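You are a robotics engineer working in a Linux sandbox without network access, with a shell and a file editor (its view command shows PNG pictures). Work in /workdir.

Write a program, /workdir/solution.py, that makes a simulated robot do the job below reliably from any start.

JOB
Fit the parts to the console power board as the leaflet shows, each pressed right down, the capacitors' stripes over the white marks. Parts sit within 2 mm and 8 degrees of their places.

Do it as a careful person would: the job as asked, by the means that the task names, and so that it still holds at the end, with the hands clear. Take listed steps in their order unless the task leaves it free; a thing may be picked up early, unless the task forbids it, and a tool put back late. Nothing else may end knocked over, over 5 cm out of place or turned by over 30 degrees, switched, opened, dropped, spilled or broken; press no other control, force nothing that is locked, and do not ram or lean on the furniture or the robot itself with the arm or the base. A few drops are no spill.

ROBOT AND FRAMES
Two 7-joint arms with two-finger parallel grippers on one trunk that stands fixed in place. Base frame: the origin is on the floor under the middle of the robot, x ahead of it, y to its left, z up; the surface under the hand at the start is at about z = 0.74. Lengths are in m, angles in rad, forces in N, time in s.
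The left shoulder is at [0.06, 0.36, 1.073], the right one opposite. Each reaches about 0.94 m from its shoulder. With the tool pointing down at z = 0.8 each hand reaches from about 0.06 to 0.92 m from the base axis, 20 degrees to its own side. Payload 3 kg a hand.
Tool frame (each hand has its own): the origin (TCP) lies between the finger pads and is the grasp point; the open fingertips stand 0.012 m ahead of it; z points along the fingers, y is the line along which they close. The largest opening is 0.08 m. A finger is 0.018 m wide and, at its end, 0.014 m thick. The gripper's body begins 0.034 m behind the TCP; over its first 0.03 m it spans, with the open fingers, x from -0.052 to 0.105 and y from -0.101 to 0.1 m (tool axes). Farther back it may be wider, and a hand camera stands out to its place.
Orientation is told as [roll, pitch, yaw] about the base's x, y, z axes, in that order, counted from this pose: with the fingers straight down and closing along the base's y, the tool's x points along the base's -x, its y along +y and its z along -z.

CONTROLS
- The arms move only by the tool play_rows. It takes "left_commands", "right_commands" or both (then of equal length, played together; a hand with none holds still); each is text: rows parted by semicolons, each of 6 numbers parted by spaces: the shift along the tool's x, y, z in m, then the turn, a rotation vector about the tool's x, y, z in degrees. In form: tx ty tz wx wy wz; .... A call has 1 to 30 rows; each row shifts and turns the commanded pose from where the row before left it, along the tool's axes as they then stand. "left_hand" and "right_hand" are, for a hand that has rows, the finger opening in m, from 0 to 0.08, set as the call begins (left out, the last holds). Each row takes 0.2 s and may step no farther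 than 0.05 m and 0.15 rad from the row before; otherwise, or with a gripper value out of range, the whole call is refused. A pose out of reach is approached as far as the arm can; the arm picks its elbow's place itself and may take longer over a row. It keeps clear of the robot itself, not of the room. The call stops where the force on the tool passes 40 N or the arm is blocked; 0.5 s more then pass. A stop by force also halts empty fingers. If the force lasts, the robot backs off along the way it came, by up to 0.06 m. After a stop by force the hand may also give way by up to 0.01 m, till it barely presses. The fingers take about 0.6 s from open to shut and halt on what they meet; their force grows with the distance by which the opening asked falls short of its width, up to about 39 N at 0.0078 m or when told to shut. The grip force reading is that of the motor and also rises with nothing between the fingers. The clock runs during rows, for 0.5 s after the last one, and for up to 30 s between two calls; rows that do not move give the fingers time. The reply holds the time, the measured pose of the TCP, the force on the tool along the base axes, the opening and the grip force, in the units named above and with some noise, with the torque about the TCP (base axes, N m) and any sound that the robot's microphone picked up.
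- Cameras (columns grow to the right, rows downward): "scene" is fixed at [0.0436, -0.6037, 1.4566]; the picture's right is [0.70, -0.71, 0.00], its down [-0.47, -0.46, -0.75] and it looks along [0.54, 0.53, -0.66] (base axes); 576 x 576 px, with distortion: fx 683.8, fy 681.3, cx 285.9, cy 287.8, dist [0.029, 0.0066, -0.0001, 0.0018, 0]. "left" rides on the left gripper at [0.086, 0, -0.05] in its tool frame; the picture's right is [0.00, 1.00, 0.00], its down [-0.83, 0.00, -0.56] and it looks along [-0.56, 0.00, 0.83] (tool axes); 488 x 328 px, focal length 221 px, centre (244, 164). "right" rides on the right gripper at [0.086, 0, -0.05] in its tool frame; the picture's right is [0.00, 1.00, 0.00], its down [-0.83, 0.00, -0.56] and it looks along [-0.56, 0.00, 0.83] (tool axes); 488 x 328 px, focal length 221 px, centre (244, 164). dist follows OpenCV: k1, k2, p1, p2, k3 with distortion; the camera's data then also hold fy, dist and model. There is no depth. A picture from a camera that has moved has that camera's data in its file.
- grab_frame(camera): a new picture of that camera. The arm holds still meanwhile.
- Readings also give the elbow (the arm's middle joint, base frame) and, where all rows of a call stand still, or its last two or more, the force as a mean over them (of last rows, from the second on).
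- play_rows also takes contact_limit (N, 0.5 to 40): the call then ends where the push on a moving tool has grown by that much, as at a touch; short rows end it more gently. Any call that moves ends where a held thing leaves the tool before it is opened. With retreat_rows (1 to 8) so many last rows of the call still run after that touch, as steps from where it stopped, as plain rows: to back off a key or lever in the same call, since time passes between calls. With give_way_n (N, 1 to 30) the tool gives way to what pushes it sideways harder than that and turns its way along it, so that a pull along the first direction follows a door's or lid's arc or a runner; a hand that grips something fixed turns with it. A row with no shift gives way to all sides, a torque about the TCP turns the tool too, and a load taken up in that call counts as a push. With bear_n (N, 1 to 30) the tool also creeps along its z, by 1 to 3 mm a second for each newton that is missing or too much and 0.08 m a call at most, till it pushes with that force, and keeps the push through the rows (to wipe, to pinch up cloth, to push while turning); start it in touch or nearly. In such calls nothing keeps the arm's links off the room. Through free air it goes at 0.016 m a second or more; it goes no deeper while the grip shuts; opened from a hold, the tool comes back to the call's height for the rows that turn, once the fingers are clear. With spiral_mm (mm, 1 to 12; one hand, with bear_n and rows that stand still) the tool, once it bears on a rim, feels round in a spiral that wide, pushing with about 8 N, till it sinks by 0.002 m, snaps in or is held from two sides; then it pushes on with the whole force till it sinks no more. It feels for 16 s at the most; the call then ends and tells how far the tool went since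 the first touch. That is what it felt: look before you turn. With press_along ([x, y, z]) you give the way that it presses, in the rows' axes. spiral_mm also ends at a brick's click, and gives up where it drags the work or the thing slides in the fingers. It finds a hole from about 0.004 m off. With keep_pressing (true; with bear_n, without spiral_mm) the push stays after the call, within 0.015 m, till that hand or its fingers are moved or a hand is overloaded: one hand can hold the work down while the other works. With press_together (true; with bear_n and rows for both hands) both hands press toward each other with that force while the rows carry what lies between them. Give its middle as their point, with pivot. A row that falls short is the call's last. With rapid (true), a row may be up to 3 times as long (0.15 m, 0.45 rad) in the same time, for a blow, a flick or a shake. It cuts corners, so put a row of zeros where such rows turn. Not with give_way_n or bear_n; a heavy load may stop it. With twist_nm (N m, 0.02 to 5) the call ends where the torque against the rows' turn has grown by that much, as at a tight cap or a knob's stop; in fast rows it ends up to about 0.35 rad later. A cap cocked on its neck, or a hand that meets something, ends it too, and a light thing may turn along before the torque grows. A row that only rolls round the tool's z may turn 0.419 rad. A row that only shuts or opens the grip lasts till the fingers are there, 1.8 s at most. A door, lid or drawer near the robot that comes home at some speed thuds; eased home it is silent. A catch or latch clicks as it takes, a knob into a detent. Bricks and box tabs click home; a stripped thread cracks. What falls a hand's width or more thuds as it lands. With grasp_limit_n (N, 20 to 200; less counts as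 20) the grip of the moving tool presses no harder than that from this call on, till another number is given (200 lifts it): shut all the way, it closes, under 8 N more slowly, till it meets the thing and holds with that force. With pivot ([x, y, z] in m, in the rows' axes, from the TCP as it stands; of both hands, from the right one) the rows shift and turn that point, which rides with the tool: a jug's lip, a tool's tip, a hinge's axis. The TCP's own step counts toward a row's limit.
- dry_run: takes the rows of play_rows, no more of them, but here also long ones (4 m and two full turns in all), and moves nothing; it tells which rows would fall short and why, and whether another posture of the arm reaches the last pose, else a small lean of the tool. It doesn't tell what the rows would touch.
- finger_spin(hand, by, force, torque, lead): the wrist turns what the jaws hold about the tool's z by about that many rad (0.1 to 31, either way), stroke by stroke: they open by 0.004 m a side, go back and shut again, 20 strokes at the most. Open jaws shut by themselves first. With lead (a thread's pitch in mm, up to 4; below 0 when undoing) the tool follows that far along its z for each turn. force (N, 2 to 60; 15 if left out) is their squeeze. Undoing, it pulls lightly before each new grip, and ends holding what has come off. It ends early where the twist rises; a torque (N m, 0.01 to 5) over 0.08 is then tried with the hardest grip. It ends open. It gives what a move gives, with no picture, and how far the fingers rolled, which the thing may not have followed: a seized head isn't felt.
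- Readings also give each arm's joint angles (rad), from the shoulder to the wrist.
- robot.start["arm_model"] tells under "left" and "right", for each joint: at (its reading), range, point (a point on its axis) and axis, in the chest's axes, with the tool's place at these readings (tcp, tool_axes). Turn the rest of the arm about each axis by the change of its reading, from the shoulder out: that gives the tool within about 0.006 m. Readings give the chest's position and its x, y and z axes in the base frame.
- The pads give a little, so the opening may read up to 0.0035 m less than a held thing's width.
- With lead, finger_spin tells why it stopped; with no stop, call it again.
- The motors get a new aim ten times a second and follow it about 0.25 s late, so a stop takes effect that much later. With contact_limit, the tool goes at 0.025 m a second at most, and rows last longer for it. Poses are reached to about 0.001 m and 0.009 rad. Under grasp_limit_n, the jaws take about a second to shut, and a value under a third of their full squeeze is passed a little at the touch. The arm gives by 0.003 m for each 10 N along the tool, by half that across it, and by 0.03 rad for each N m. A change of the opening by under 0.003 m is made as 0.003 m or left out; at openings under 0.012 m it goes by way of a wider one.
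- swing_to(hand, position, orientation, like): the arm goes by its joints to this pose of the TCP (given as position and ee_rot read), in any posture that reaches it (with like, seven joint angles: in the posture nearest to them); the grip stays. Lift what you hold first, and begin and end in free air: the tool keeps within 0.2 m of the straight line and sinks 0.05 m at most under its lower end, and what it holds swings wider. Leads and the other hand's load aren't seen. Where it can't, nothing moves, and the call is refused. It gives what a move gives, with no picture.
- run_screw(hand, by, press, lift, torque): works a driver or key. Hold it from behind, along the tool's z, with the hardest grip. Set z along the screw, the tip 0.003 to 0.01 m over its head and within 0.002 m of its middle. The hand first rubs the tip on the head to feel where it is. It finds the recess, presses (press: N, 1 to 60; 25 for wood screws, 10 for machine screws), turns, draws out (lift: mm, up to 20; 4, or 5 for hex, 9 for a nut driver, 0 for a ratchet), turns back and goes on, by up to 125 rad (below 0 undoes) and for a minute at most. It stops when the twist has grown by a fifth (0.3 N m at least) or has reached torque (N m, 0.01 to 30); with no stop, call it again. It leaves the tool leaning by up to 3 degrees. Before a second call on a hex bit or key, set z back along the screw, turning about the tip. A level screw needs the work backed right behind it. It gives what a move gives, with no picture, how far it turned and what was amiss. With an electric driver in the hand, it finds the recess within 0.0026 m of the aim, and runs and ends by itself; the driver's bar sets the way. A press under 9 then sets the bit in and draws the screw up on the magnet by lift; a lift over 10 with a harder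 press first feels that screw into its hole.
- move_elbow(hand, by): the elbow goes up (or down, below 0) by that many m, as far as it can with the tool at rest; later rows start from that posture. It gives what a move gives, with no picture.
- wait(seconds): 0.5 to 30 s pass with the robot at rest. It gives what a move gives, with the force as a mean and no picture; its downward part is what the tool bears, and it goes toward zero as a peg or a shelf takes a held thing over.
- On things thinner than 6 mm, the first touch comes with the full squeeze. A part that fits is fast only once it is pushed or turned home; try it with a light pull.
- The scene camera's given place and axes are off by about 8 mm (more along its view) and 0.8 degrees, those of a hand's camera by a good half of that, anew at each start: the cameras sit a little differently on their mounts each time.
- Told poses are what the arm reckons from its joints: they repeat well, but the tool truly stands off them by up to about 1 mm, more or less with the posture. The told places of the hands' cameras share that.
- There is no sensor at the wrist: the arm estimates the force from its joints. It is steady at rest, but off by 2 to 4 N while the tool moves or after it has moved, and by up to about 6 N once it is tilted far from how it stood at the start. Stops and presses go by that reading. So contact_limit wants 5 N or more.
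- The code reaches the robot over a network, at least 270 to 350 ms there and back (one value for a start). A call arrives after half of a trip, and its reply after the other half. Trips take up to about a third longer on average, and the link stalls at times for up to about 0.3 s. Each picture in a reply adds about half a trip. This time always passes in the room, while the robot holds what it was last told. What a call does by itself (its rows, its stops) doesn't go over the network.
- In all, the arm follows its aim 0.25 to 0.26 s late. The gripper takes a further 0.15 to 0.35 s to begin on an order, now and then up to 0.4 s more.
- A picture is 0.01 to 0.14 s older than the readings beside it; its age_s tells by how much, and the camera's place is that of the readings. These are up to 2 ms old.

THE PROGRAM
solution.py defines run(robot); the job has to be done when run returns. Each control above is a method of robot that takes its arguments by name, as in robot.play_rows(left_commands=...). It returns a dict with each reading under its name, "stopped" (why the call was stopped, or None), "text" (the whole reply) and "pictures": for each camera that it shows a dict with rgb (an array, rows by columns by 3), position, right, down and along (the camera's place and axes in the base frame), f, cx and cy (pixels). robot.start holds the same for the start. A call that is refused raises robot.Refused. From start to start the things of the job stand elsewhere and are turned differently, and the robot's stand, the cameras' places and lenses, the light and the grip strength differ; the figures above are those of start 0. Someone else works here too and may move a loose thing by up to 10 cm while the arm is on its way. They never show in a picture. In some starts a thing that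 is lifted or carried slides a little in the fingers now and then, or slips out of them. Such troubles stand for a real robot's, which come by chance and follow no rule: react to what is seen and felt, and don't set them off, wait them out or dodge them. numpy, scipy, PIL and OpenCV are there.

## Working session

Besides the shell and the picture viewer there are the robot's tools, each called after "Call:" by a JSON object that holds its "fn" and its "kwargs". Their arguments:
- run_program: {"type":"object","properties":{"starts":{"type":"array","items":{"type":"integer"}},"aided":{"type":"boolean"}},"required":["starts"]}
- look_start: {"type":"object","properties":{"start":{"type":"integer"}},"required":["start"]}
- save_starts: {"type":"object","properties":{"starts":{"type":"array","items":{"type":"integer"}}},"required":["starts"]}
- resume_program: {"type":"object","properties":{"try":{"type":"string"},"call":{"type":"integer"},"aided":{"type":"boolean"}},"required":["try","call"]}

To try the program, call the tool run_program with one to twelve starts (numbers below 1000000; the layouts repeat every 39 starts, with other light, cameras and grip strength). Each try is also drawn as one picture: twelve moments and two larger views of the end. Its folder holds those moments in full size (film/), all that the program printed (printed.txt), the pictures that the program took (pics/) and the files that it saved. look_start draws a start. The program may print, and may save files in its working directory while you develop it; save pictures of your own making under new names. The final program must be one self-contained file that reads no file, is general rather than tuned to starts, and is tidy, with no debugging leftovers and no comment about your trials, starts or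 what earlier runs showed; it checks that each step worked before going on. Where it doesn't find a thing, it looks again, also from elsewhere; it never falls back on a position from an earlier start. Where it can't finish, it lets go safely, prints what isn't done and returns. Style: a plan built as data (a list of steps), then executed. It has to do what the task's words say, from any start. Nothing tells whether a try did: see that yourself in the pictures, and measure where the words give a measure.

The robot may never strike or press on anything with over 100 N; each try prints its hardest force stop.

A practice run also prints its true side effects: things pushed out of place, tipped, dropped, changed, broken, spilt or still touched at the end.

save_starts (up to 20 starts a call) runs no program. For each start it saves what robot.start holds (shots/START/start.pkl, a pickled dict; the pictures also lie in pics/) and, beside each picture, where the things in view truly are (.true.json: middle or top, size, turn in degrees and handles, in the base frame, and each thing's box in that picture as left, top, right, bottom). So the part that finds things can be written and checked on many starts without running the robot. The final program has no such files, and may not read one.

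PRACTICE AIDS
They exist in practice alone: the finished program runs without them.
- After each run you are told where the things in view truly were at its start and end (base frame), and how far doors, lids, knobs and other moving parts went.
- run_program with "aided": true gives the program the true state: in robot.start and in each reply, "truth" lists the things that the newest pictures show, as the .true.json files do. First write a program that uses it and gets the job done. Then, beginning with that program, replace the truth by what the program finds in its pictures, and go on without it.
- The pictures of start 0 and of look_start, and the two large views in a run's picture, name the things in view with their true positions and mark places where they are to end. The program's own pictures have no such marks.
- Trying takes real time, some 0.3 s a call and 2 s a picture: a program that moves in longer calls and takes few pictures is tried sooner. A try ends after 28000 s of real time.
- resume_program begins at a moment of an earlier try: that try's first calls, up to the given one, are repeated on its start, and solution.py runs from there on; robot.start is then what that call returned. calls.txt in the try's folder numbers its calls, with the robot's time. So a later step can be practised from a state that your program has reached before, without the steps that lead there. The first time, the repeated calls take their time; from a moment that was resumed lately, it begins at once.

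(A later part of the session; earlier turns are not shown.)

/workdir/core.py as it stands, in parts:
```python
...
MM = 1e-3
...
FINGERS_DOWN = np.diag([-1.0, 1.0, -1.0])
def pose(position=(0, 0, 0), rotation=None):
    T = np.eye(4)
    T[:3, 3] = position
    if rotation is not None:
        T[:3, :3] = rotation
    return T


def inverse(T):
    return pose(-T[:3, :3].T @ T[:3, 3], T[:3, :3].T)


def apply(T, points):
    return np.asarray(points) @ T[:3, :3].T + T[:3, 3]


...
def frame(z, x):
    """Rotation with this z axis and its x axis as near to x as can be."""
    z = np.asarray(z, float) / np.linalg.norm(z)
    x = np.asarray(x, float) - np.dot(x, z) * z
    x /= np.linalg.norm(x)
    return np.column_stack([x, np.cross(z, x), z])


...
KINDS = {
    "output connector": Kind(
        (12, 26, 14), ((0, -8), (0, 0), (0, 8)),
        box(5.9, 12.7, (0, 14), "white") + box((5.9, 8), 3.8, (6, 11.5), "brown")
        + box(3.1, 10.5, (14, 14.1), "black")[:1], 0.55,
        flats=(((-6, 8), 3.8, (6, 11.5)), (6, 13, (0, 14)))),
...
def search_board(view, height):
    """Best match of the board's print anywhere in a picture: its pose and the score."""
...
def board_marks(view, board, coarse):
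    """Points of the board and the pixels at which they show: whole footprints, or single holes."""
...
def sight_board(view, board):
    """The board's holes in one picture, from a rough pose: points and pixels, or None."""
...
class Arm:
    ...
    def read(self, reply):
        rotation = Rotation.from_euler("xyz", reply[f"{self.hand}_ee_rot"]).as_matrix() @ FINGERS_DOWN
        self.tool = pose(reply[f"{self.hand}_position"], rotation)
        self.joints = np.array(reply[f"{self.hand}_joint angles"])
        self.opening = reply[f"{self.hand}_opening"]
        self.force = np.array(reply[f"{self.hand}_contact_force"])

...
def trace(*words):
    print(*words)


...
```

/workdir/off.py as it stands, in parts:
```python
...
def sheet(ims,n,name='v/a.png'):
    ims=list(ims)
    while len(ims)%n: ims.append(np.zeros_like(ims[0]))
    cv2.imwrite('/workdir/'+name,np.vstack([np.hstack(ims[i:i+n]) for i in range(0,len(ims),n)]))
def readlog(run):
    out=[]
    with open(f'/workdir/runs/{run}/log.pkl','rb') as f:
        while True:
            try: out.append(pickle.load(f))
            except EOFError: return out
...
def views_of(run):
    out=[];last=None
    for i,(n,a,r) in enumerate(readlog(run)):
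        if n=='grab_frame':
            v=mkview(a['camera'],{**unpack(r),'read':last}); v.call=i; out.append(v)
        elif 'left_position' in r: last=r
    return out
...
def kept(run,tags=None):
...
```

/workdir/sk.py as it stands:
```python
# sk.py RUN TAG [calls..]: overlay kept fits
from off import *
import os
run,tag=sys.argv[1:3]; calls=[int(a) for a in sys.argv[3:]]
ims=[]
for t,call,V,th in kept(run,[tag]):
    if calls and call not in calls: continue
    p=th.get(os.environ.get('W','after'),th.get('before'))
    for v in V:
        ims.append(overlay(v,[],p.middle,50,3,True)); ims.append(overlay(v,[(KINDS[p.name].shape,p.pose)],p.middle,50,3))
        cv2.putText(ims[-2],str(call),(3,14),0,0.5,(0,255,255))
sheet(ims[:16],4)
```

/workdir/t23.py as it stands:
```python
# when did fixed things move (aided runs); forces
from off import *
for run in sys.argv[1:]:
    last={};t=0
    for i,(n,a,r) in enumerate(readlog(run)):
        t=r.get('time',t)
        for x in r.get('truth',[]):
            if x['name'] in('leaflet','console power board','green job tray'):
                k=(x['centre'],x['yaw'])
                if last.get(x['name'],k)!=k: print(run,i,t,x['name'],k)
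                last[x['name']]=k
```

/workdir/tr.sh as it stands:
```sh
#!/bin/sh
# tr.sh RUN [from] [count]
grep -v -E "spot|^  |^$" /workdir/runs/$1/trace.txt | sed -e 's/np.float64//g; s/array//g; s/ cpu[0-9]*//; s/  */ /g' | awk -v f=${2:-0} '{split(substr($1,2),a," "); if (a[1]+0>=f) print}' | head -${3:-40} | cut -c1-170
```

View /workdir/v/a.png

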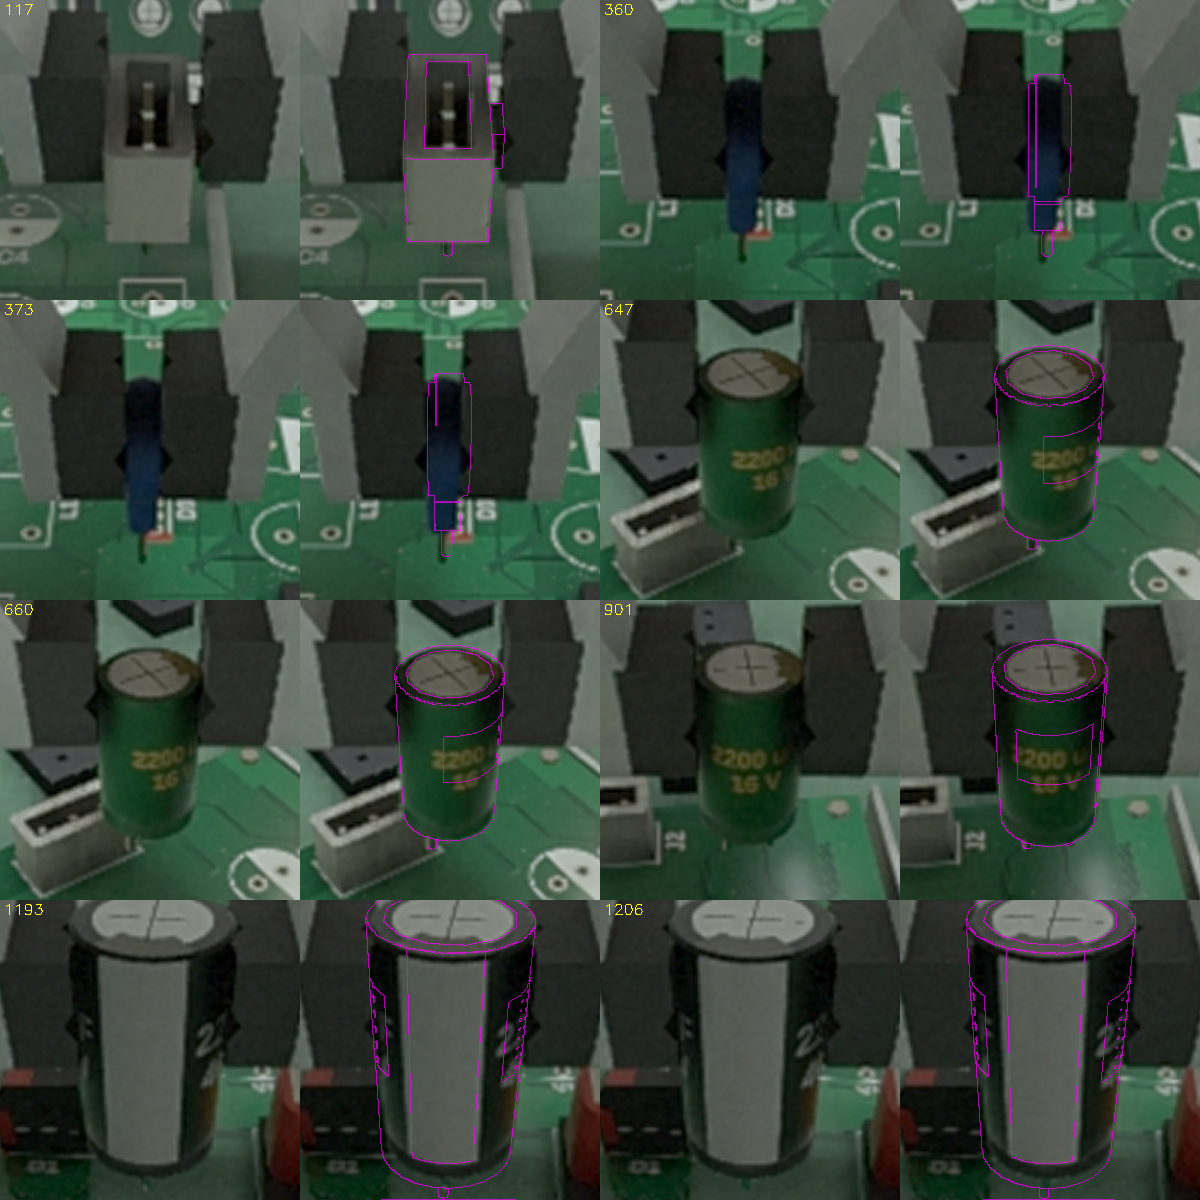

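```bash
cd /workdir && for r in 2 3 9; do echo == $r; grep -E "pressed|FITTED|did not find|went" runs/014_start$r/trace.txt | sed -e 's/ cpu[0-9]*//; s/  */ /g' | awk '{ $2=""; print}' | sed -e "s/reply: None//; s/the tool went since the first touch//; s/TROUBLE the pins did not find their holes/MISS/" | cut -c1-150 | grep -v reply | tr '\n' ' ' | sed -e 's/\(FITTED [A-Z0-9]*\|MISS\)/\1\n/g' | sed -e 's/\[[0-9]* *//2g; s/  */ /g' | cut -c1-230; done; python3 - <<'E'
from off import *
log=readlog('014_start3')
print(log[910][2].get('truth')[:2])
for i in range(911,918):
    if 'bear_n' in log[i][1]: print(log[i][2]['text'][:900])
E
```

```text
== 2
[136 pressed 1.34 -0.29 0.65] -0.8 0.6 3.4] FITTED J2
 [202 pressed -0.89 -0.76 0.88] -0.5 -1.5 5.2] FITTED J1
 [489 pressed 1.38 -0.97 0.28] 0. -1.2 3.9] FITTED D1
 [549 pressed 0.09 -0.12 -0.78] .4 0.1 4. ] FITTED L1
 [588 pressed 0.02 0.87 -0.19] 3.1 -1.8 -1. ] FITTED T1
 [947 pressed 1.54 -0.55 0.68] .2 0.6 2.9] FITTED C6
 [1226 pressed -0.79 -0.31 7.51] -2.5 -1.5 11.7] MISS
 [1272 pressed -2.06 0.13 7.61] 1.1 -0.3 10. ] MISS
 
== 3
[246 pressed -1.75 0.86 0.79] -0.3 -3.4 4.8] FITTED J1
 [551 pressed .15 0.44 0.62] -1.9 -1.5 5.3] FITTED D1
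 [610 pressed .7 1.07 2.02] .3 1.4 2.1] FITTED L1
 [698 pressed -0.79 -0.97 1.73] -1.4 -2.7 4.3] FITTED T1
 [916 pressed 3.45 10.1 7.94] -2.6 -3.2 9.9] MISS
 [937 pressed -3.42 -0.43 7.86] -0.1 1.5 6. ] MISS
 [956 pressed -2.02 -4.31 5.94] 4.3 -4.7 6.3] MISS
 [985 pressed -0.1 -1.28 7.19] 2.2 1.6 11. ] MISS
 [1147 pressed 0.75 -0.13 0.71] -0.3 -0.4 1.9] FITTED C6
 [1203 pressed -0.1 -0.84 2.3 ] -0.9 0.8 4.4] FITTED Q1
 [1306 pressed .49 0.39 0.18] -0.5 2. 0.8] FITTED C2
 [1407 pressed 1.42 -0.18 0.61] -0.2 -0.1 1.7] FITTED C3
 
== 9
[127 pressed 0.82 -0.13 0.75] -0.4 -2.7 2.2] FITTED J2
 [252 pressed -0.03 0.48 0.47] 0.1 -2.9 3. ] FITTED J1
 [722 pressed 1.47 0.53 18.12] .1 4.4 8.4] MISS
 [741 pressed 0.6 1.75 18.3 ] -0.9 0.7 8.7] MISS
 [759 pressed -0.26 1.68 18. ] -1.9 1.3 9.1] MISS
 [778 pressed -0.06 1.17 17.99] -2. -0.1 7. ] MISS
 [797 pressed -0.19 1.3 18.16] -1.7 -1.3 8. ] MISS
 
[{'name': 'mains connector', 'centre': [0.481, 0.006, 0.771], 'size': [0.018, 0.024, 0.023], 'yaw': -90.0, 'tilt': 0, 'foot_top_z': [0.759, 0.782]}, {'name': 'disc varistor', 'centre': [0.565, -0.228, 0.751], 'size': [0.018, 0.006, 0.027], 'yaw': 72.0, 'tilt': 90, 'foot_top_z': [0.748, 0.754]}]
time: 1773.2
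left_position: [0.5528, -0.1486, 0.7986]
left_ee_rot: [-0.004, -0.042, 0.374]
left_contact_force: [-2.6, -3.2, 9.9]
left_mean force: [0.52, 0.62, 9.03]
left_torque: [0.11, 0.03, 0.17]
left_opening: 0.0148
left_finger_force: 42.9
left_joint angles: [1.107, 0.883, -0.363, 1.524, 0.344, 0.78, 0.998]
left_elbow: [0.2168, 0.111, 1.2142]
right_position: [0.4987, -0.4514, 1.0092]
right_ee_rot: [0.007, -0.004, 0.004]
right_contact_force: [-1.0, -1.5, 4.1]
right_mean force: [-0.92, -1.58, 4.0]
right_torque: [0.16, -0.06, 0.19]
right_opening: 0.0802
right_finger_force: 0.1
right_joint angles: [-0.304, -0.218, 0.096, 2.485, 0.037, 0.871, -0.237]
right_elbow: [0.0741, -0.3559, 1.3989]
left joints allow a turn about the tool's z of: [5.236, -1.222]
the left tool went since the first touch: [0.0022, 0.0101, -0.0014]
chest position: [-0.0002, -0.0, 1.0729]
chest axes: [[1.0, 0.0, 0.0002], 
```

```bash
cd /workdir && ./tr.sh 014_start3 700 110 | grep -v -E "settle|mark|upside|hover|close in" | cut -c1-150 | head -64; python3 sk.py 014_start3 slide 910 930 950 979 999 1051 1142
```

```text
[701 1308s] board moved [-0.05 -0.3 -0.01] 9
[701 1308s] FITTED T1
[709 1324s] ways 278 183 had 0 now 95
[709 1324s] review small capacitor -> small capacitor [418.23 17.31 757.01] [ 0.97 -0.24 -0.01] 118 116 0.28
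[709 1324s] fetch C5 0.6 left (([ 7.29, -1.76, 1.5 ]), ([-0.97, 0.24, -0. ]), (0.69), (0.03))
[719 1340s] grip 14.4 of 16.0
[728 1353s] ways 207 186 had 95 now 100
[728 1353s] measure [-5.15 -1.94 -0.03] [-1.09 0.11 -1.37] 103 0.29 0.0
[728 1353s] hand over [ 0. 0. 23.5] [-0. -1. 0.] 1.0
[736 1365s] grip 14.8 of 16.0
[748 1392s] reply: stopped in row 7 (right hand): the held thing left the tool; the commanded pose is now the measured one ['heard: thud']
[748 1392s] TROUBLE the part slipped out of the right hand
[758 1415s] ways 252 191 had 0 now 61
[758 1415s] review small capacitor -> small capacitor [581.37 118.37 757.02] [1. 0.04 0.01] 104 107 0.26
[758 1415s] fetch C5 10.4 left (([11.77, 0.51, 33.79]), ([-0.81, -0.03, -0.59]), (0.0), (0.022))
[764 1432s] reply: stopped in row 5 (left hand): the force on the tool changed by as much as was asked; the commanded pose now li []
[765 1434s] grip 0.0 of 16.0
[767 1439s] TROUBLE the fingers did not meet the part
[774 1452s] ways 262 216 had 0 now 46
[774 1452s] review small capacitor -> small capacitor [582.31 119.29 756.88] [1. 0.07 0. ] 109 109 0.26
[774 1452s] fetch C5 10.7 left (([11.75, 0.88, 33.79]), ([-0.81, -0.06, -0.59]), (0.0), (0.022))
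[782 1472s] grip 0.0 of 16.0
[784 1476s] TROUBLE the fingers did not meet the part
[791 1490s] ways 272 225 had 0 now 47
[791 1490s] review small capacitor -> small capacitor [582.91 119.42 757.04] [0.98 0.2 0.01] 114 114 0.27
[791 1490s] fetch C5 10.7 left (([11.54, 2.38, 33.79]), ([-0.79, -0.16, -0.59]), (0.0), (0.022))
[798 1509s] grip 0.0 of 16.0
[800 1514s] TROUBLE the fingers did not meet the part
[809 1530s] ways 292 232 had 0 now 60
[809 1530s] review small capacitor -> small capacitor [ 580.62 -296.62 755. ] [ 0.99 -0.1 0.09] 116 117 0.28
[809 1530s] fetch C5 10.0 right (([12.13, -3.83, 32.16]), ([-0.87, 0.27, -0.41]), (0.0), (0.03))
[819 1549s] grip 0.0 of 16.0
[821 1554s] TROUBLE the fingers did not meet the part
[828 1574s] ways 278 184 had 0 now 94
[828 1574s] review small capacitor -> small capacitor [ 581.42 -295.26 755.3 ] [ 0.99 -0.03 0.11] 134 134 0.32
[828 1574s] fetch C5 10.1 right (([12.35, -3.07, 30.66]), ([-0.89, 0.22, -0.41]), (0.0), (0.03))
[836 1593s] grip 0.0 of 16.0
[838 1598s] TROUBLE the right arm fell short of its goal
[845 1618s] ways -56 -75 had 0 now 19
[845 1618s] review small capacitor -> output connector [ 575. -303.72 741.18] [-0.55 -0.6 0.59] -121 -25 -0.11
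[845 1618s] TROUBLE the part is not where it was
[851 1628s] ways 209 115 had 0 now 93
[851 1628s] review small capacitor -> small capacitor [ 594.06 -295.63 754.36] [-0.38 0.92 -0.13] 74 76 0.18
[851 1628s] fetch C5 inf None None
[851 1628s] push 2.7 right [ 3.02 -49.91 0. ] ((3.4620895834823955), ([ 0., -0., 0.])) 0.0
[862 1654s] GAVE UP the small capacitor did not go into C5
[868 1671s] ways 242 158 had 0 now 84
[868 1671s] review small capacitor -> small capacitor [ 596.75 -345.1 755.01] [-0.19 0.98 -0.08] 82 83 0.2
[868 1671s] fetch C4 1.2 right (([-1.43, 7.36, 1.5 ]), ([ 0.19, -0.98, -0. ]), (0.69), (0.03))
[876 1690s] grip 14.8 of 16.0
[886 1709s] ways 270 102 had 84 now 248
[886 1709s] measure [ 0.62 -1.09 0.02] [-0.03 0.87 -2.51] 133 0.36 0.17
[886 1709s] hand over [ 0. 0. 25.] [-0.87 -0.5 0. ] 0.94
[893 1720s] grip 14.8 of 16.0
[905 1741s] ways 384 249 had 248 now 215
[905 1741s] measure [-0.17 2.53 -7.68] [ 0.97 -0.08 -0.81] 146 0.48 0.59
```

View /workdir/v/a.png

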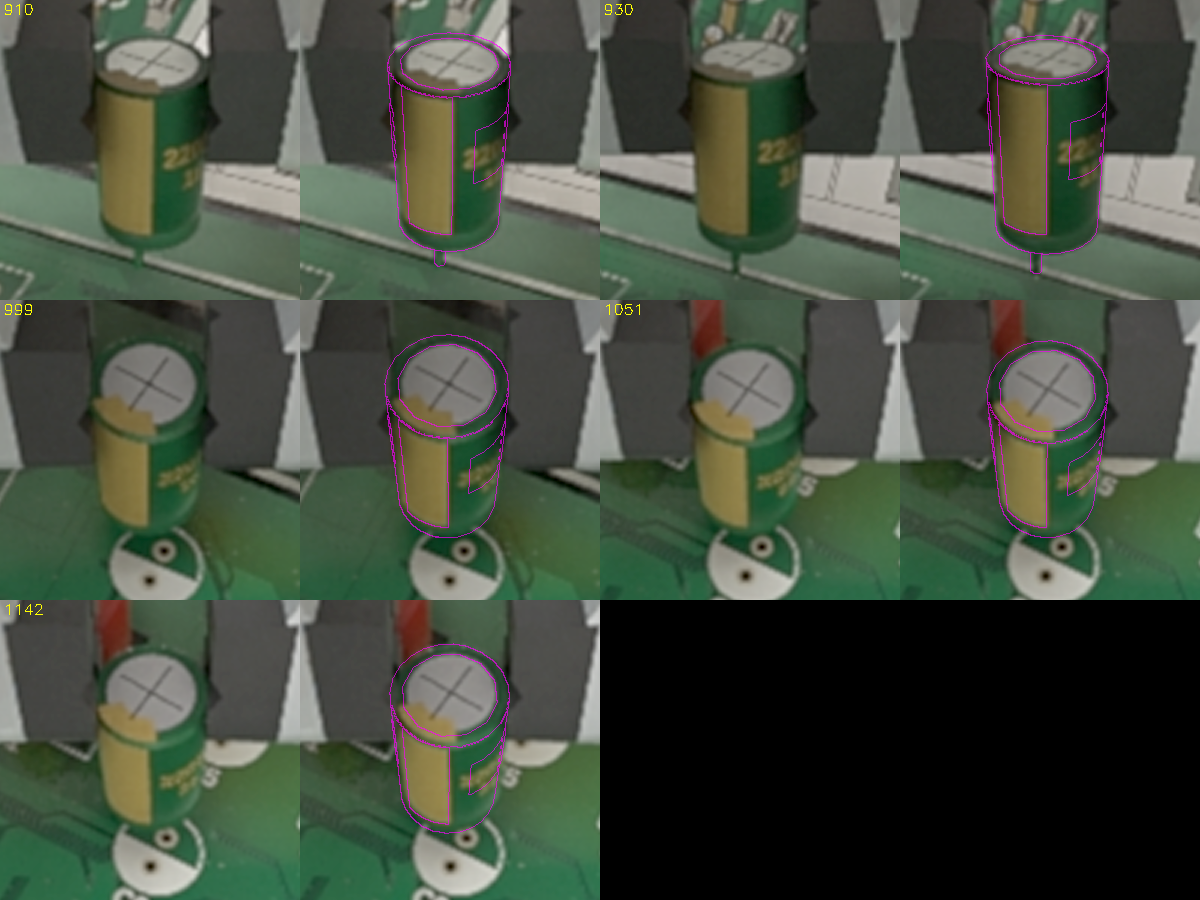

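```bash
cd /workdir && cat > t30.py <<'E'
# held part at hover: estimate (inspection / own view) against truth, tool frame
from off import *
for run in sys.argv[1:]:
    log=readlog(run); seen=set(); n=0
    K=kept(run,['slide','footprint'])
    for i,(t,call,V,th) in enumerate(K):
        if t!='slide': continue
        b,a,tool=th['before'],th['after'],th['tool']; k=KINDS[b.name]
        c=np.array([0,0,(k.size[2]-7)/2])*MM
        tr=[x for x in V[0].truth if x['name']==b.name]
        if not tr: continue
        x=min(tr,key=lambda x:np.linalg.norm(x['centre']-apply(tool@b.pose,c)))
        tc=apply(inverse(tool),x['centre'])
        W=tool@b.pose; yaw=np.degrees(np.arctan2(W[1,0],W[0,0]))
        key=(b.name,tuple(np.round(tc*500)))
        if key in seen: continue
        seen.add(key)
        hand=V[0].hand[0]
        print(run[-2:],call,hand,b.name[:9],'insp-true',((apply(b.pose,c)-tc)*1e3).round(1),'own-true',((apply(a.pose,c)-tc)*1e3).round(1),'y',round(apply(b.pose,c)[1]*1e3,1),round(tc[1]*1e3,1),'yaw',round(yaw),x['yaw'],'tilt',x['tilt'])
E
python3 t30.py 014_start2 014_start3 014_start9 | cut -c1-140
```

```text
t2 117 l output co insp-true [-1.9  1.2 -0.7] own-true [-0.3  1.7  0.4] y 0.8 -0.3 yaw -90 -90.0 tilt 1
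t2 199 r mains con insp-true [0.9 0.  0.4] own-true [-0.5  1.6  0.9] y -0.4 -0.4 yaw -90 -90.0 tilt 4
t2 360 l disc vari insp-true [-1.8 -0.8 -1. ] own-true [-3.7 -2.7  1.8] y -0.1 0.7 yaw 90 -90.0 tilt 2
t2 386 l disc vari insp-true [-0.9 -0.2 -0.3] own-true [-2.9 -2.   2.3] y -0.3 -0.1 yaw 90 -90.0 tilt 2
t2 412 l disc vari insp-true [-1.3 -1.1 -0.7] own-true [-3.2 -2.1  2.4] y -0.6 0.4 yaw 90 -89.0 tilt 1
t2 483 r bridge re insp-true [ 1.4 -1.8  0.2] own-true [-1.  -0.3  0.7] y -0.7 1.1 yaw -91 -90.0 tilt 4
t2 544 r copper ch insp-true [ 0.4 -0.4  1.6] own-true [ 2.6 -0.3 -2.4] y 0.2 0.6 yaw -90 -90.0 tilt 1
t2 583 r transform insp-true [ 0.7 -0.3  0.8] own-true [0.1 0.7 0.7] y -0.4 -0.1 yaw -90 -90.0 tilt 1
t2 647 l small cap insp-true [-1.8  0.1 -0.4] own-true [-2.3 -2.1  2. ] y 0.3 0.3 yaw -90 -93.0 tilt 0
t2 764 l small cap insp-true [-1.2 -0.1 -0.9] own-true [-3.2 -2.   2.1] y 0.3 0.4 yaw -90 -90.0 tilt 1
t2 901 l small cap insp-true [-1.7 -0.5 -0.5] own-true [-1.7 -1.6  1.4] y -0.4 0.2 yaw -90 -88.0 tilt 1
t2 1193 l large cap insp-true [-1.5  0.3 -0.6] own-true [ 1.5  1.2 -0.7] y -0.3 -0.6 yaw -90 -95.0 tilt 1
t2 1206 l large cap insp-true [-0.8 -0.3  0.2] own-true [1.7 1.  0. ] y -0.5 -0.2 yaw -90 -94.0 tilt 1
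t2 1312 l large cap insp-true [-1.  -0.2 -0.1] own-true [ 1.4  1.4 -0.1] y -0.5 -0.2 yaw -90 -95.0 tilt 2
t3 240 r mains con insp-true [ 2.8  1.2 -1.1] own-true [ 2.4  1.  -0.9] y 0.2 -0.9 yaw -89 -90.0 tilt 1
t3 546 r bridge re insp-true [-1.3 -2.6 -0.6] own-true [-2.5 -1.6  1.4] y -2.6 0.0 yaw -90 -90.0 tilt 0
t3 604 l copper ch insp-true [-1.1 -0.5 -2.3] own-true [-0.  -1.1 -2.8] y -0.0 0.5 yaw -90 -89.0 tilt 1
t3 651 r transform insp-true [ 1.2 -1.  -2.7] own-true [-1.1  0.8  0.6] y -2.1 -1.1 yaw -90 -91.0 tilt 1
t3 693 r transform insp-true [ 0.8 -0.4 -2.4] own-true [-1.7  0.7  0.4] y -1.6 -1.3 yaw -90 -93.0 tilt 1
t3 910 l small cap insp-true [ 1.8 -1.  -1.5] own-true [0.3 0.1 0.6] y -0.1 0.9 yaw -90 -97.0 tilt 1
t3 930 l small cap insp-true [ 0.9 -1.1 -2.5] own-true [-0.6  0.2 -0.1] y -0.4 0.7 yaw -90 -97.0 tilt 1
t3 978 l small cap insp-true [ 1.2  0.1 -1.7] own-true [-0.5  0.8  1.3] y 0.2 0.1 yaw -90 -97.0 tilt 2
t3 999 l small cap insp-true [ 1.  -0.9 -1.9] own-true [-0.6  0.2  1.6] y -0.0 0.9 yaw -90 -97.0 tilt 0
t3 1025 l small cap insp-true [ 1.  -1.5 -1. ] own-true [-0.2 -0.1  1.9] y -0.3 1.2 yaw -90 -96.0 tilt 1
t3 1064 l small cap insp-true [ 0.7 -0.9 -1.4] own-true [-0.7  0.5  1.9] y -0.3 0.5 yaw -90 -96.0 tilt 2
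t3 1077 l small cap insp-true [ 1.7 -1.  -2.6] own-true [-0.3  0.5  1.5] y -0.4 0.5 yaw -90 -95.0 tilt 2
t3 1142 l small cap insp-true [ 1.4 -1.1 -1.3] own-true [0.1 0.3 1.1] y -0.2 0.9 yaw -90 -96.0 tilt 3
t3 1199 r transisto insp-true [ 0.   1.7 -2.2] own-true [ 2.1  0.5 -2.8] y 1.7 -0.0 yaw -91 -90.0 tilt 1
t3 1300 l large cap insp-true [-1.7  0.9 -0.1] own-true [-4.9  0.7  1.1] y 0.4 -0.5 yaw -90 -92.0 tilt 0
t3 1402 l large cap insp-true [-0.4 -0.1 -0.6] own-true [-1.9 -1.7  0.1] y 1.0 1.1 yaw -90 -89.0 tilt 1
t9 120 l output co insp-true [-1.8  0.3 -0.6] own-true [-0.5  0.3  0.3] y 1.1 0.8 yaw -90 -90.0 tilt 1
t9 246 l mains con insp-true [-0.7  0.  -0.4] own-true [ 1.6  0.  -1.3] y 0.4 0.4 yaw -90 -90.0 tilt 2
t9 421 l disc vari insp-true [-2.6 -0.6 -0.9] own-true [-5.  -2.1  3.7] y -0.2 0.4 yaw -90 78.0 tilt 5
t9 717 r copper ch insp-true [-1.  -0.3  0.1] own-true [ 2.   0.  -2.9] y -0.0 0.3 yaw -90 -91.0 tilt 0
t9 736 r copper ch insp-true [-1.2 -0.4 -0.1] own-true [ 2.8 -0.1 -3.4] y 0.1 0.5 yaw -91 -91.0 tilt 0
t9 755 r copper ch insp-true [-0.2 -0.7  0.5] own-true [ 2.4 -0.5 -2.7] y 0.1 0.8 yaw -91 -91.0 tilt 0
t9 773 r copper ch insp-true [-2.  -0.2 -0.1] own-true [ 2.1 -0.3 -2.9] y 0.3 0.5 yaw -90 -90.0 tilt 1
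```

```bash
cd /workdir && cat > t31.py <<'E'
# slips: where, how fast, where the thing went
from off import *
import re
for run in sys.argv[1:]:
    log=readlog(run); tr=open(f'runs/{run}/trace.txt').read().split('\n')
    board=[x for n,a,r in log[:80] for x in r.get('truth',[]) if x['name']=='green job tray'][0]['centre']
    uv=lambda p:np.round(np.array([-(p[1]-board[1]),p[0]-board[0],p[2]-0.748])*1e3).astype(int)
    for j,l in enumerate(tr):
        m=re.match(r'\[(\d+) .*slipped out of the (\w+)',l)
        if not m: continue
        c,h=int(m[1]),m[2]
        g=[(int(re.match(r'\[(\d+)',x)[1]),x.split(']',1)[1].strip()) for x in tr[:j] if '  grip' in x][-1]
        prev=[r for n,a,r in log[:c] if h+'_position' in r][-1]; r=log[c][2]
        tg=log[g[0]][2]['time']
        print(run,c,h,'grip at',g,'dt',round(r['time']-tg),'from',uv(prev[h+'_position']),'to',uv(r[h+'_position']),np.degrees(r[h+'_ee_rot']).round(),'open',prev[h+'_opening'],r[h+'_opening'],str(r['stopped'])[:60],'rows',str(log[c][1].get(h+'_commands')).count(';')+1,log[c][0],[x for x in r['text'].split('\n') if 'heard' in x])
E
python3 t31.py 014_start2 014_start3 014_start9; ./tr.sh 014_start9 421 14 | grep -v settle;  ./tr.sh 014_start9 542 22 | grep -v settle; python3 t23.py 014_start9 | head
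```

```text
014_start2 836 left grip at (629, 'grip 14.8 of 16.0') dt 409 from [-23 -53 144] to [-22 -53 144] [-50.  -3.  -2.] open 0.0146 0.0 stopped in row 6 (left hand): the held thing left the tool;  rows 13 play_rows ['heard: thud']
014_start2 1101 right grip at (1095, 'grip 21.1 of 22.0') dt 11 from [  0 -60 180] to [  6 -58 170] [-21. -32. 142.] open 0.0211 0.0 stopped in row 6 (right hand): the held thing left the tool; rows 21 play_rows ['heard: thud']
014_start3 405 left grip at (392, 'grip 16.3 of 18.0') dt 24 from [-13 -50 137] to [-50  -5 119] [-11. -24. -64.] open 0.0163 0.0 stopped in row 17 (left hand): the held thing left the tool; rows 30 play_rows ['heard: thud']
014_start3 748 right grip at (736, 'grip 14.8 of 16.0') dt 27 from [ 18 -52 141] to [ 19 -52 140] [50.  3. -3.] open 0.0148 0.0 stopped in row 7 (right hand): the held thing left the tool; rows 13 play_rows ['heard: thud']
014_start3 1221 right grip at (1220, 'grip 20.5 of 22.0') dt 2 from [300 -10  14] to [300 -10  69] [ 0. -1. 15.] open 0.0205 0.0 stopped in row 7 (right hand): the held thing left the tool; rows 7 play_rows []
014_start9 181 right grip at (164, 'grip 17.4 of 18.0') dt 32 from [ 12 -49 134] to [ 12 -49 150] [-13. -48. 107.] open 0.0174 0.0 stopped in row 24 (right hand): the held thing left the tool rows 30 play_rows ['heard: thud']
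014_start9 571 left grip at (568, 'grip 21.3 of 22.0') dt 7 from [154 -59  77] to [  4 -50 132] [-32. -34. -43.] open 0.0218 0.0 stopped in row 21 (left hand): the held thing left the tool; rows 23 play_rows ['heard: thud, thud']
014_start9 1644 left grip at (1641, 'grip 22.4 of 22.0') dt 5 from [-263   37   74] to [-200   11   79] [   7.    7. -156.] open 0.0227 0.0 stopped in row 5 (left hand): the held thing left the tool;  rows 19 play_rows []
[421 730s] slide 7.2 [-2.34 -1.52 4.63] [-0.14 -1.18 0.01] 0.5
[421 730s] TROUBLE the part has slid in the fingers
[429 745s] upside down? 143 116 0.05 -0.15
[429 745s] measure [-0.19 -0.24 0.11] [-0.18 0.07 0.07] 68 0.48 0.05
[430 745s] dry: (row 18: joint 2, 7 at its end (1 is at the shoulder); short by 0.001 m and 0.192 rad; another posture of the arm reaches the last pose)
[431 745s] dry: (row 18: joint 2, 7 at its end (1 is at the shoulder); short by 0.002 m and 0.157 rad; another posture of the arm reaches the last pose)
[434 758s] TROUBLE the left arm fell short of its goal
[444 777s] upside down? 107 116 -0.11 -0.14
[444 777s] measure [-0.15 -0.3 0.07] [ 0.17 -0.11 0.21] 62 0.43 -0.11
[445 777s] dry: (row 18: joint 2, 7 at its end (1 is at the shoulder); short by 0.001 m and 0.175 rad; another posture of the arm reaches the last pose)
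[446 777s] dry: (row 18: joint 2, 7 at its end (1 is at the shoulder); short by 0.002 m and 0.157 rad; another posture of the arm reaches the last pose)
[447 777s] dry: (row 19: joint 2, 7 at its end (1 is at the shoulder); short by 0.002 m and 0.175 rad; another posture of the arm reaches the last pose)
[448 777s] dry: (row 19: joint 2, 7 at its end (1 is at the shoulder); short by 0.002 m and 0.157 rad; another posture of the arm reaches the last pose)
[449 777s] dry: (row 20: joint 2, 7 at its end (1 is at the shoulder); short by 0.003 m and 0.192 rad; another posture of the arm reaches the last pose)
[542 935s] TROUBLE the left arm fell short of its goal
[542 935s] GAVE UP the disc varistor did not go into RV1
[542 935s] set down 0 [ -87. -108. 17.]
[559 973s] upside down? 66 33 -0.01 0.03
[559 973s] ways 66 7 had 0 now 58
[559 973s] review bridge rectifier -> bridge rectifier [ 365.23 -148.11 766.06] [0.03 0.03 1. ] 33 33 0.14
[559 973s] fetch D1 0.9 left (([ 0., 0., 15.]), ([ 0., 0., -1.]), (1.0), (0.036))
[562 978s] hover [-0.25 0.58 0.02] 1.8 111 0.31
[565 984s] close in [ 0.54 0.9 -0.28]
[568 988s] grip 21.3 of 22.0
[571 995s] reply: stopped in row 21 (left hand): the held thing left the tool; the commanded pose is now the measured one ['heard: thud, thud']
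[571 995s] TROUBLE the part slipped out of the left hand
[571 995s] search bridge rectifier [0.38 0.01 0.88]
[589 1035s] upside down? 90 57 0.05 -0.14
[589 1035s] ways 90 94 had 0 now -5
[589 1035s] review bridge rectifier -> bridge rectifier [ 254.02 -154.38 751.78] [-0.05 0.06 -1. ] 36 37 0.11
[589 1035s] fetch D1 1.8 left (([-0. , 0. , -7.5]), ([0., 0., 1.]), (0.25), (0.019))
[592 1041s] hover [-0.94 1.31 -0.02] 2.9 14 0.09
014_start9 569 990.1 green job tray ([0.426, 0.012, 0.803], -90.0)
014_start9 569 990.1 console power board ([0.465, 0.011, 0.79], -90.0)
014_start9 571 995.2 green job tray ([0.429, 0.113, 0.777], -95.0)
014_start9 571 995.2 console power board ([0.47, 0.109, 0.767], -96.0)
014_start9 571 995.2 leaflet ([0.689, 0.019, 0.873], -91.0)
014_start9 595 1046.3 console power board ([0.469, 0.109, 0.768], -95.0)
014_start9 596 1047.3 green job tray ([0.428, 0.113, 0.777], -95.0)
014_start9 597 1049.5 green job tray ([0.427, 0.112, 0.777], -96.0)
014_start9 597 1049.5 console power board ([0.468, 0.108, 0.768], -96.0)
014_start9 598 1051.8 green job tray ([0.43, 0.113, 0.777], -95.0)
```

View /workdir/runs/014_start9/film.png

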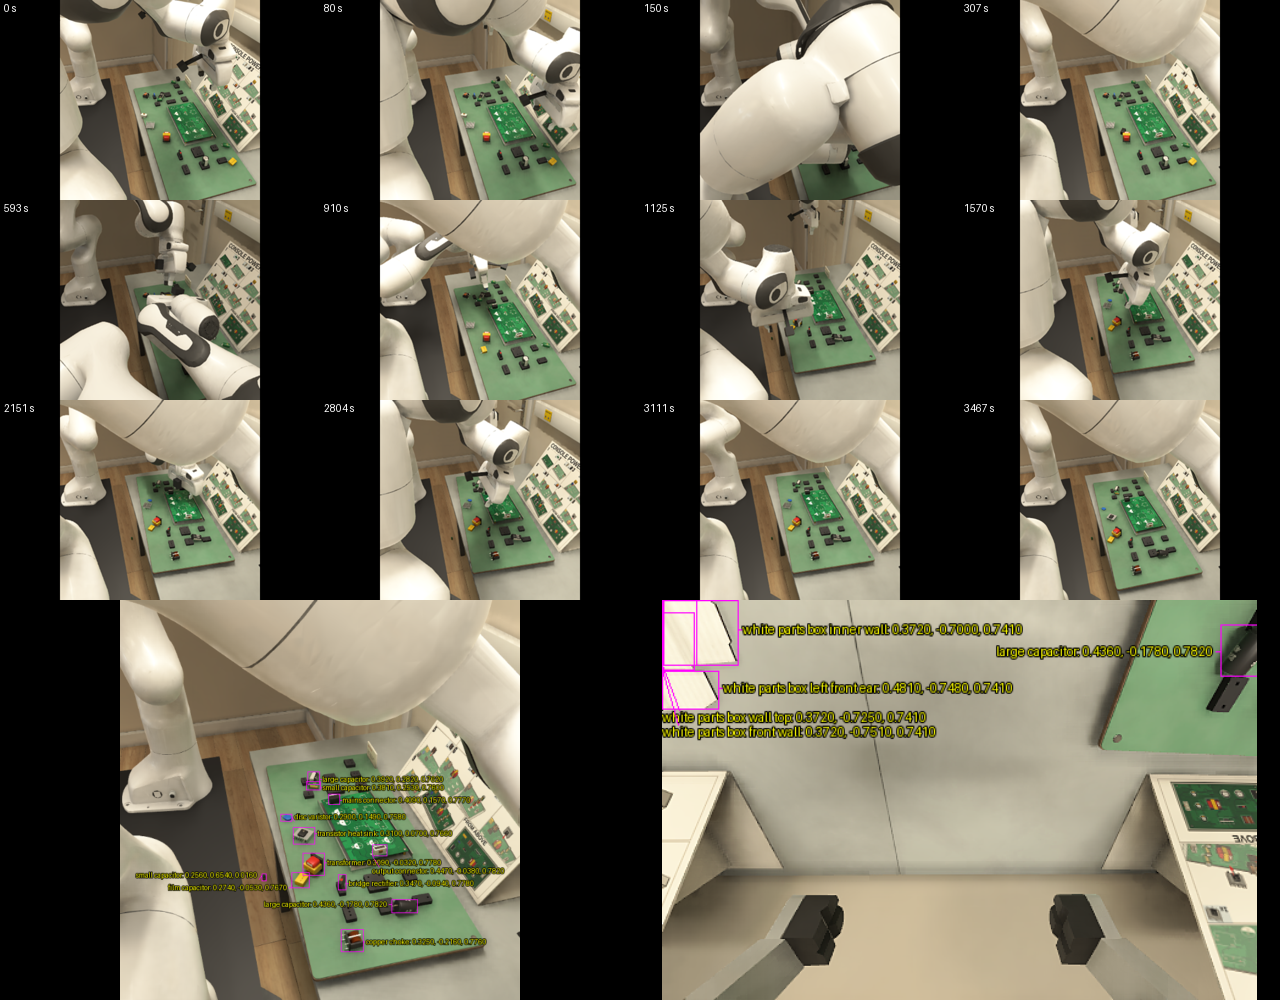

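```bash
cd /workdir && python3 - <<'E'
from off import *
log=readlog('014_start9')
for i in range(564,572):
    n,a,r=log[i]
    print(i,n,{k:(v if len(str(v))<20 else str(v).count(';')+1) for k,v in a.items()},r.get('left_position'),r.get('left_contact_force'),r.get('left_mean force'),r.get('left_torque'),r.get('left_opening'),list(r.get('pictures',{})))
def hist(run,name,hand,lo,hi):
    log=readlog(run); last=None
    for i in range(lo,hi):
        n,a,r=log[i]
        if hand+'_position' not in r: continue
        T=pose(r[hand+'_position'],Rotation.from_euler('xyz',r[hand+'_ee_rot']).as_matrix()@FINGERS_DOWN)
        c=[x for x in r.get('truth',[]) if x['name']==name]
        if c:
            x=min(c,key=lambda x:np.linalg.norm(x['centre']-T[:3,3])); v=(apply(inverse(T),x['centre'])*1e3).round()
            if last is None or np.abs(v-last).max()>1.5: print('  ',i,round(r['time']),v,x['centre'],r[hand+'_opening'],r[hand+'_finger_force']); last=v
print('836');hist('014_start2','small capacitor','left',629,842)
print('1101');hist('014_start2','large capacitor','right',1094,1104)
print('748');hist('014_start3','small capacitor','right',735,751)
print('405');hist('014_start3','disc varistor','left',391,408)
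print('1221');hist('014_start3','large capacitor','right',1218,1224)
print('181');hist('014_start9','mains connector','right',163,184)
E
cat runs/014_start3/printed.txt | head -3; ls runs/014_start3
```

```text
564 play_rows {'left_commands': 1} [0.3663, -0.1488, 0.7956] [-0.9, -1.2, 0.5] None [0.12, -0.28, 0.07] 0.0364 []
565 play_rows {'left_commands': 5, 'contact_limit': 7.0} [0.3657, -0.1486, 0.7718] [-0.5, -2.9, 1.1] None [0.29, -0.15, 0.05] 0.0364 []
566 play_rows {'left_commands': 1} [0.3653, -0.1473, 0.7705] [0.2, -3.4, 1.7] None [0.38, -0.11, 0.13] 0.0364 []
567 play_rows {'left_commands': 1} [0.3652, -0.1473, 0.7716] [0.1, -3.1, 1.2] None [0.38, -0.18, 0.19] 0.0364 []
568 play_rows {'left_commands': 5, 'left_hand': 0.0} [0.3652, -0.1473, 0.7726] [-0.3, -0.8, 2.9] [-0.19, -1.82, 2.52] [-0.04, -0.26, -0.12] 0.0213 []
569 play_rows {'left_commands': 7} [0.3657, -0.1445, 0.8254] [3.1, 2.8, -18.4] None [-0.52, 0.17, -0.14] 0.0218 []
570 dry_run {'left_commands': 22} None None None None None []
571 play_rows {'left_commands': 23} [0.375, 0.0062, 0.88] [-2.1, -2.7, 0.7] None [0.21, -0.13, 0.23] 0.0 []
836
   629 1145 [ 1.  0. 20.] [0.468, -0.097, 0.869] 0.0148 34.1
   701 1292 [-1. -0. 20.] [0.472, -0.083, 0.878] 0.0148 33.9
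   755 1399 [-0. -0. 22.] [0.472, -0.084, 0.877] 0.0148 34.2
   836 1554 [ 17. 137.  48.] [0.463, -0.016, 0.756] 0.0 26.8
   838 1560 [-126. -297.  256.] [0.625, 0.152, 0.756] 0.0799 0.1
   839 1565 [-125. -298.  254.] [0.625, 0.152, 0.756] 0.0799 0.1
1101
   1094 2067 [-0. -0. 15.] [0.461, -0.082, 0.916] 0.0302 0.1
   1101 2080 [ 79.  63. 124.] [0.455, -0.104, 0.759] 0.0 25.3
   1103 2087 [12.  1. 60.] [0.443, -0.325, 0.759] 0.0797 0.0
748
   735 1363 [-1.  0. 14.] [0.414, -0.08, 0.838] 0.0243 0.1
   748 1392 [ -16. -106.   79.] [0.432, -0.118, 0.756] 0.0 29.8
   750 1396 [-81. 157. 253.] [0.58, -0.294, 0.756] 0.0802 0.0
405
   391 728 [-1.  1. 12.] [0.415, 0.13, 0.763] 0.0323 0.1
   397 740 [-0.  1. 10.] [0.426, -0.084, 0.879] 0.0163 43.2
   405 755 [-146.   40.  188.] [0.566, -0.228, 0.751] 0.0 30.2
   407 759 [ -62. -679.  259.] [0.566, -0.228, 0.751] 0.0802 0.0
1221
   1218 2381 [-9.  0.  3.] [0.474, -0.388, 0.759] 0.0357 0.0
   1221 2387 [-3. -0. 58.] [0.468, -0.389, 0.759] 0.0 33.3
181
   163 249 [ 0. -1. 10.] [0.365, 0.016, 0.878] 0.0258 0.0
   181 283 [106.  61.  81.] [0.336, -0.015, 0.757] 0.0 25.9
the output connector did not go into J2
the film capacitor did not go into C1
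the disc varistor did not go into RV1
calls.txt
film
film.png
keep.pkl
log.pkl
pics
printed.txt
solution.py
trace.txt
```

```bash
cd /workdir && grep -E "no view|dry" runs/014_start5/trace.txt | head -5; cat > t32.py <<'E'
from off import *
V=views_of(sys.argv[1]); idx=list(map(int,sys.argv[2:]))
print([(v.call,v.hand[0]) for v in V[:24]])
board,sc=search_board(V[0],0.765); s=sight_board(V[0],board); board=pose((*s[2][:2,3],0.765),frame(Z,s[2][:3,0]))
print(sc,board[:3,3])
for v in V[1:21]:
    p,_=board_marks(v,board,True); s=sight_board(v,board)
    print(v.call,v.hand[0],len(p),s and (len(s[0]),(s[2][:3,3]*1e3).round()),end='; ')
sheet([cv2.resize(V[i].rgb[::-1,::-1,::-1],None,fx=.8,fy=.8) for i in idx],3)
E
python3 t32.py 014_start5 0 1 3 11 12 13
```

```text
[(7, 'l'), (10, 'l'), (13, 'l'), (16, 'l'), (19, 'l'), (22, 'l'), (25, 'l'), (28, 'l'), (31, 'l'), (34, 'l'), (37, 'l'), (42, 'r'), (45, 'r'), (48, 'r'), (51, 'r'), (54, 'r'), (57, 'r'), (60, 'r'), (63, 'r'), (66, 'r'), (69, 'r'), (74, 'l'), (77, 'l'), (80, 'l')]
0.7095235333639328 [0.46 0.   0.77]
10 l 13 (34, array([456.,   2., 767.])); 13 l 1 None; 16 l 13 (34, array([457.,   2., 768.])); 19 l 2 None; 22 l 12 (35, array([458.,   2., 771.])); 25 l 13 (34, array([457.,   2., 769.])); 28 l 12 (30, array([458.,   2., 769.])); 31 l 1 None; 34 l 1 None; 37 l 8 (24, array([458.,   3., 770.])); 42 r 0 None; 45 r 0 None; 48 r 0 None; 51 r 8 (34, array([463.,   5., 770.])); 54 r 0 None; 57 r 0 None; 60 r 0 None; 63 r 0 None; 66 r 0 None; 69 r 0 None; 
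```

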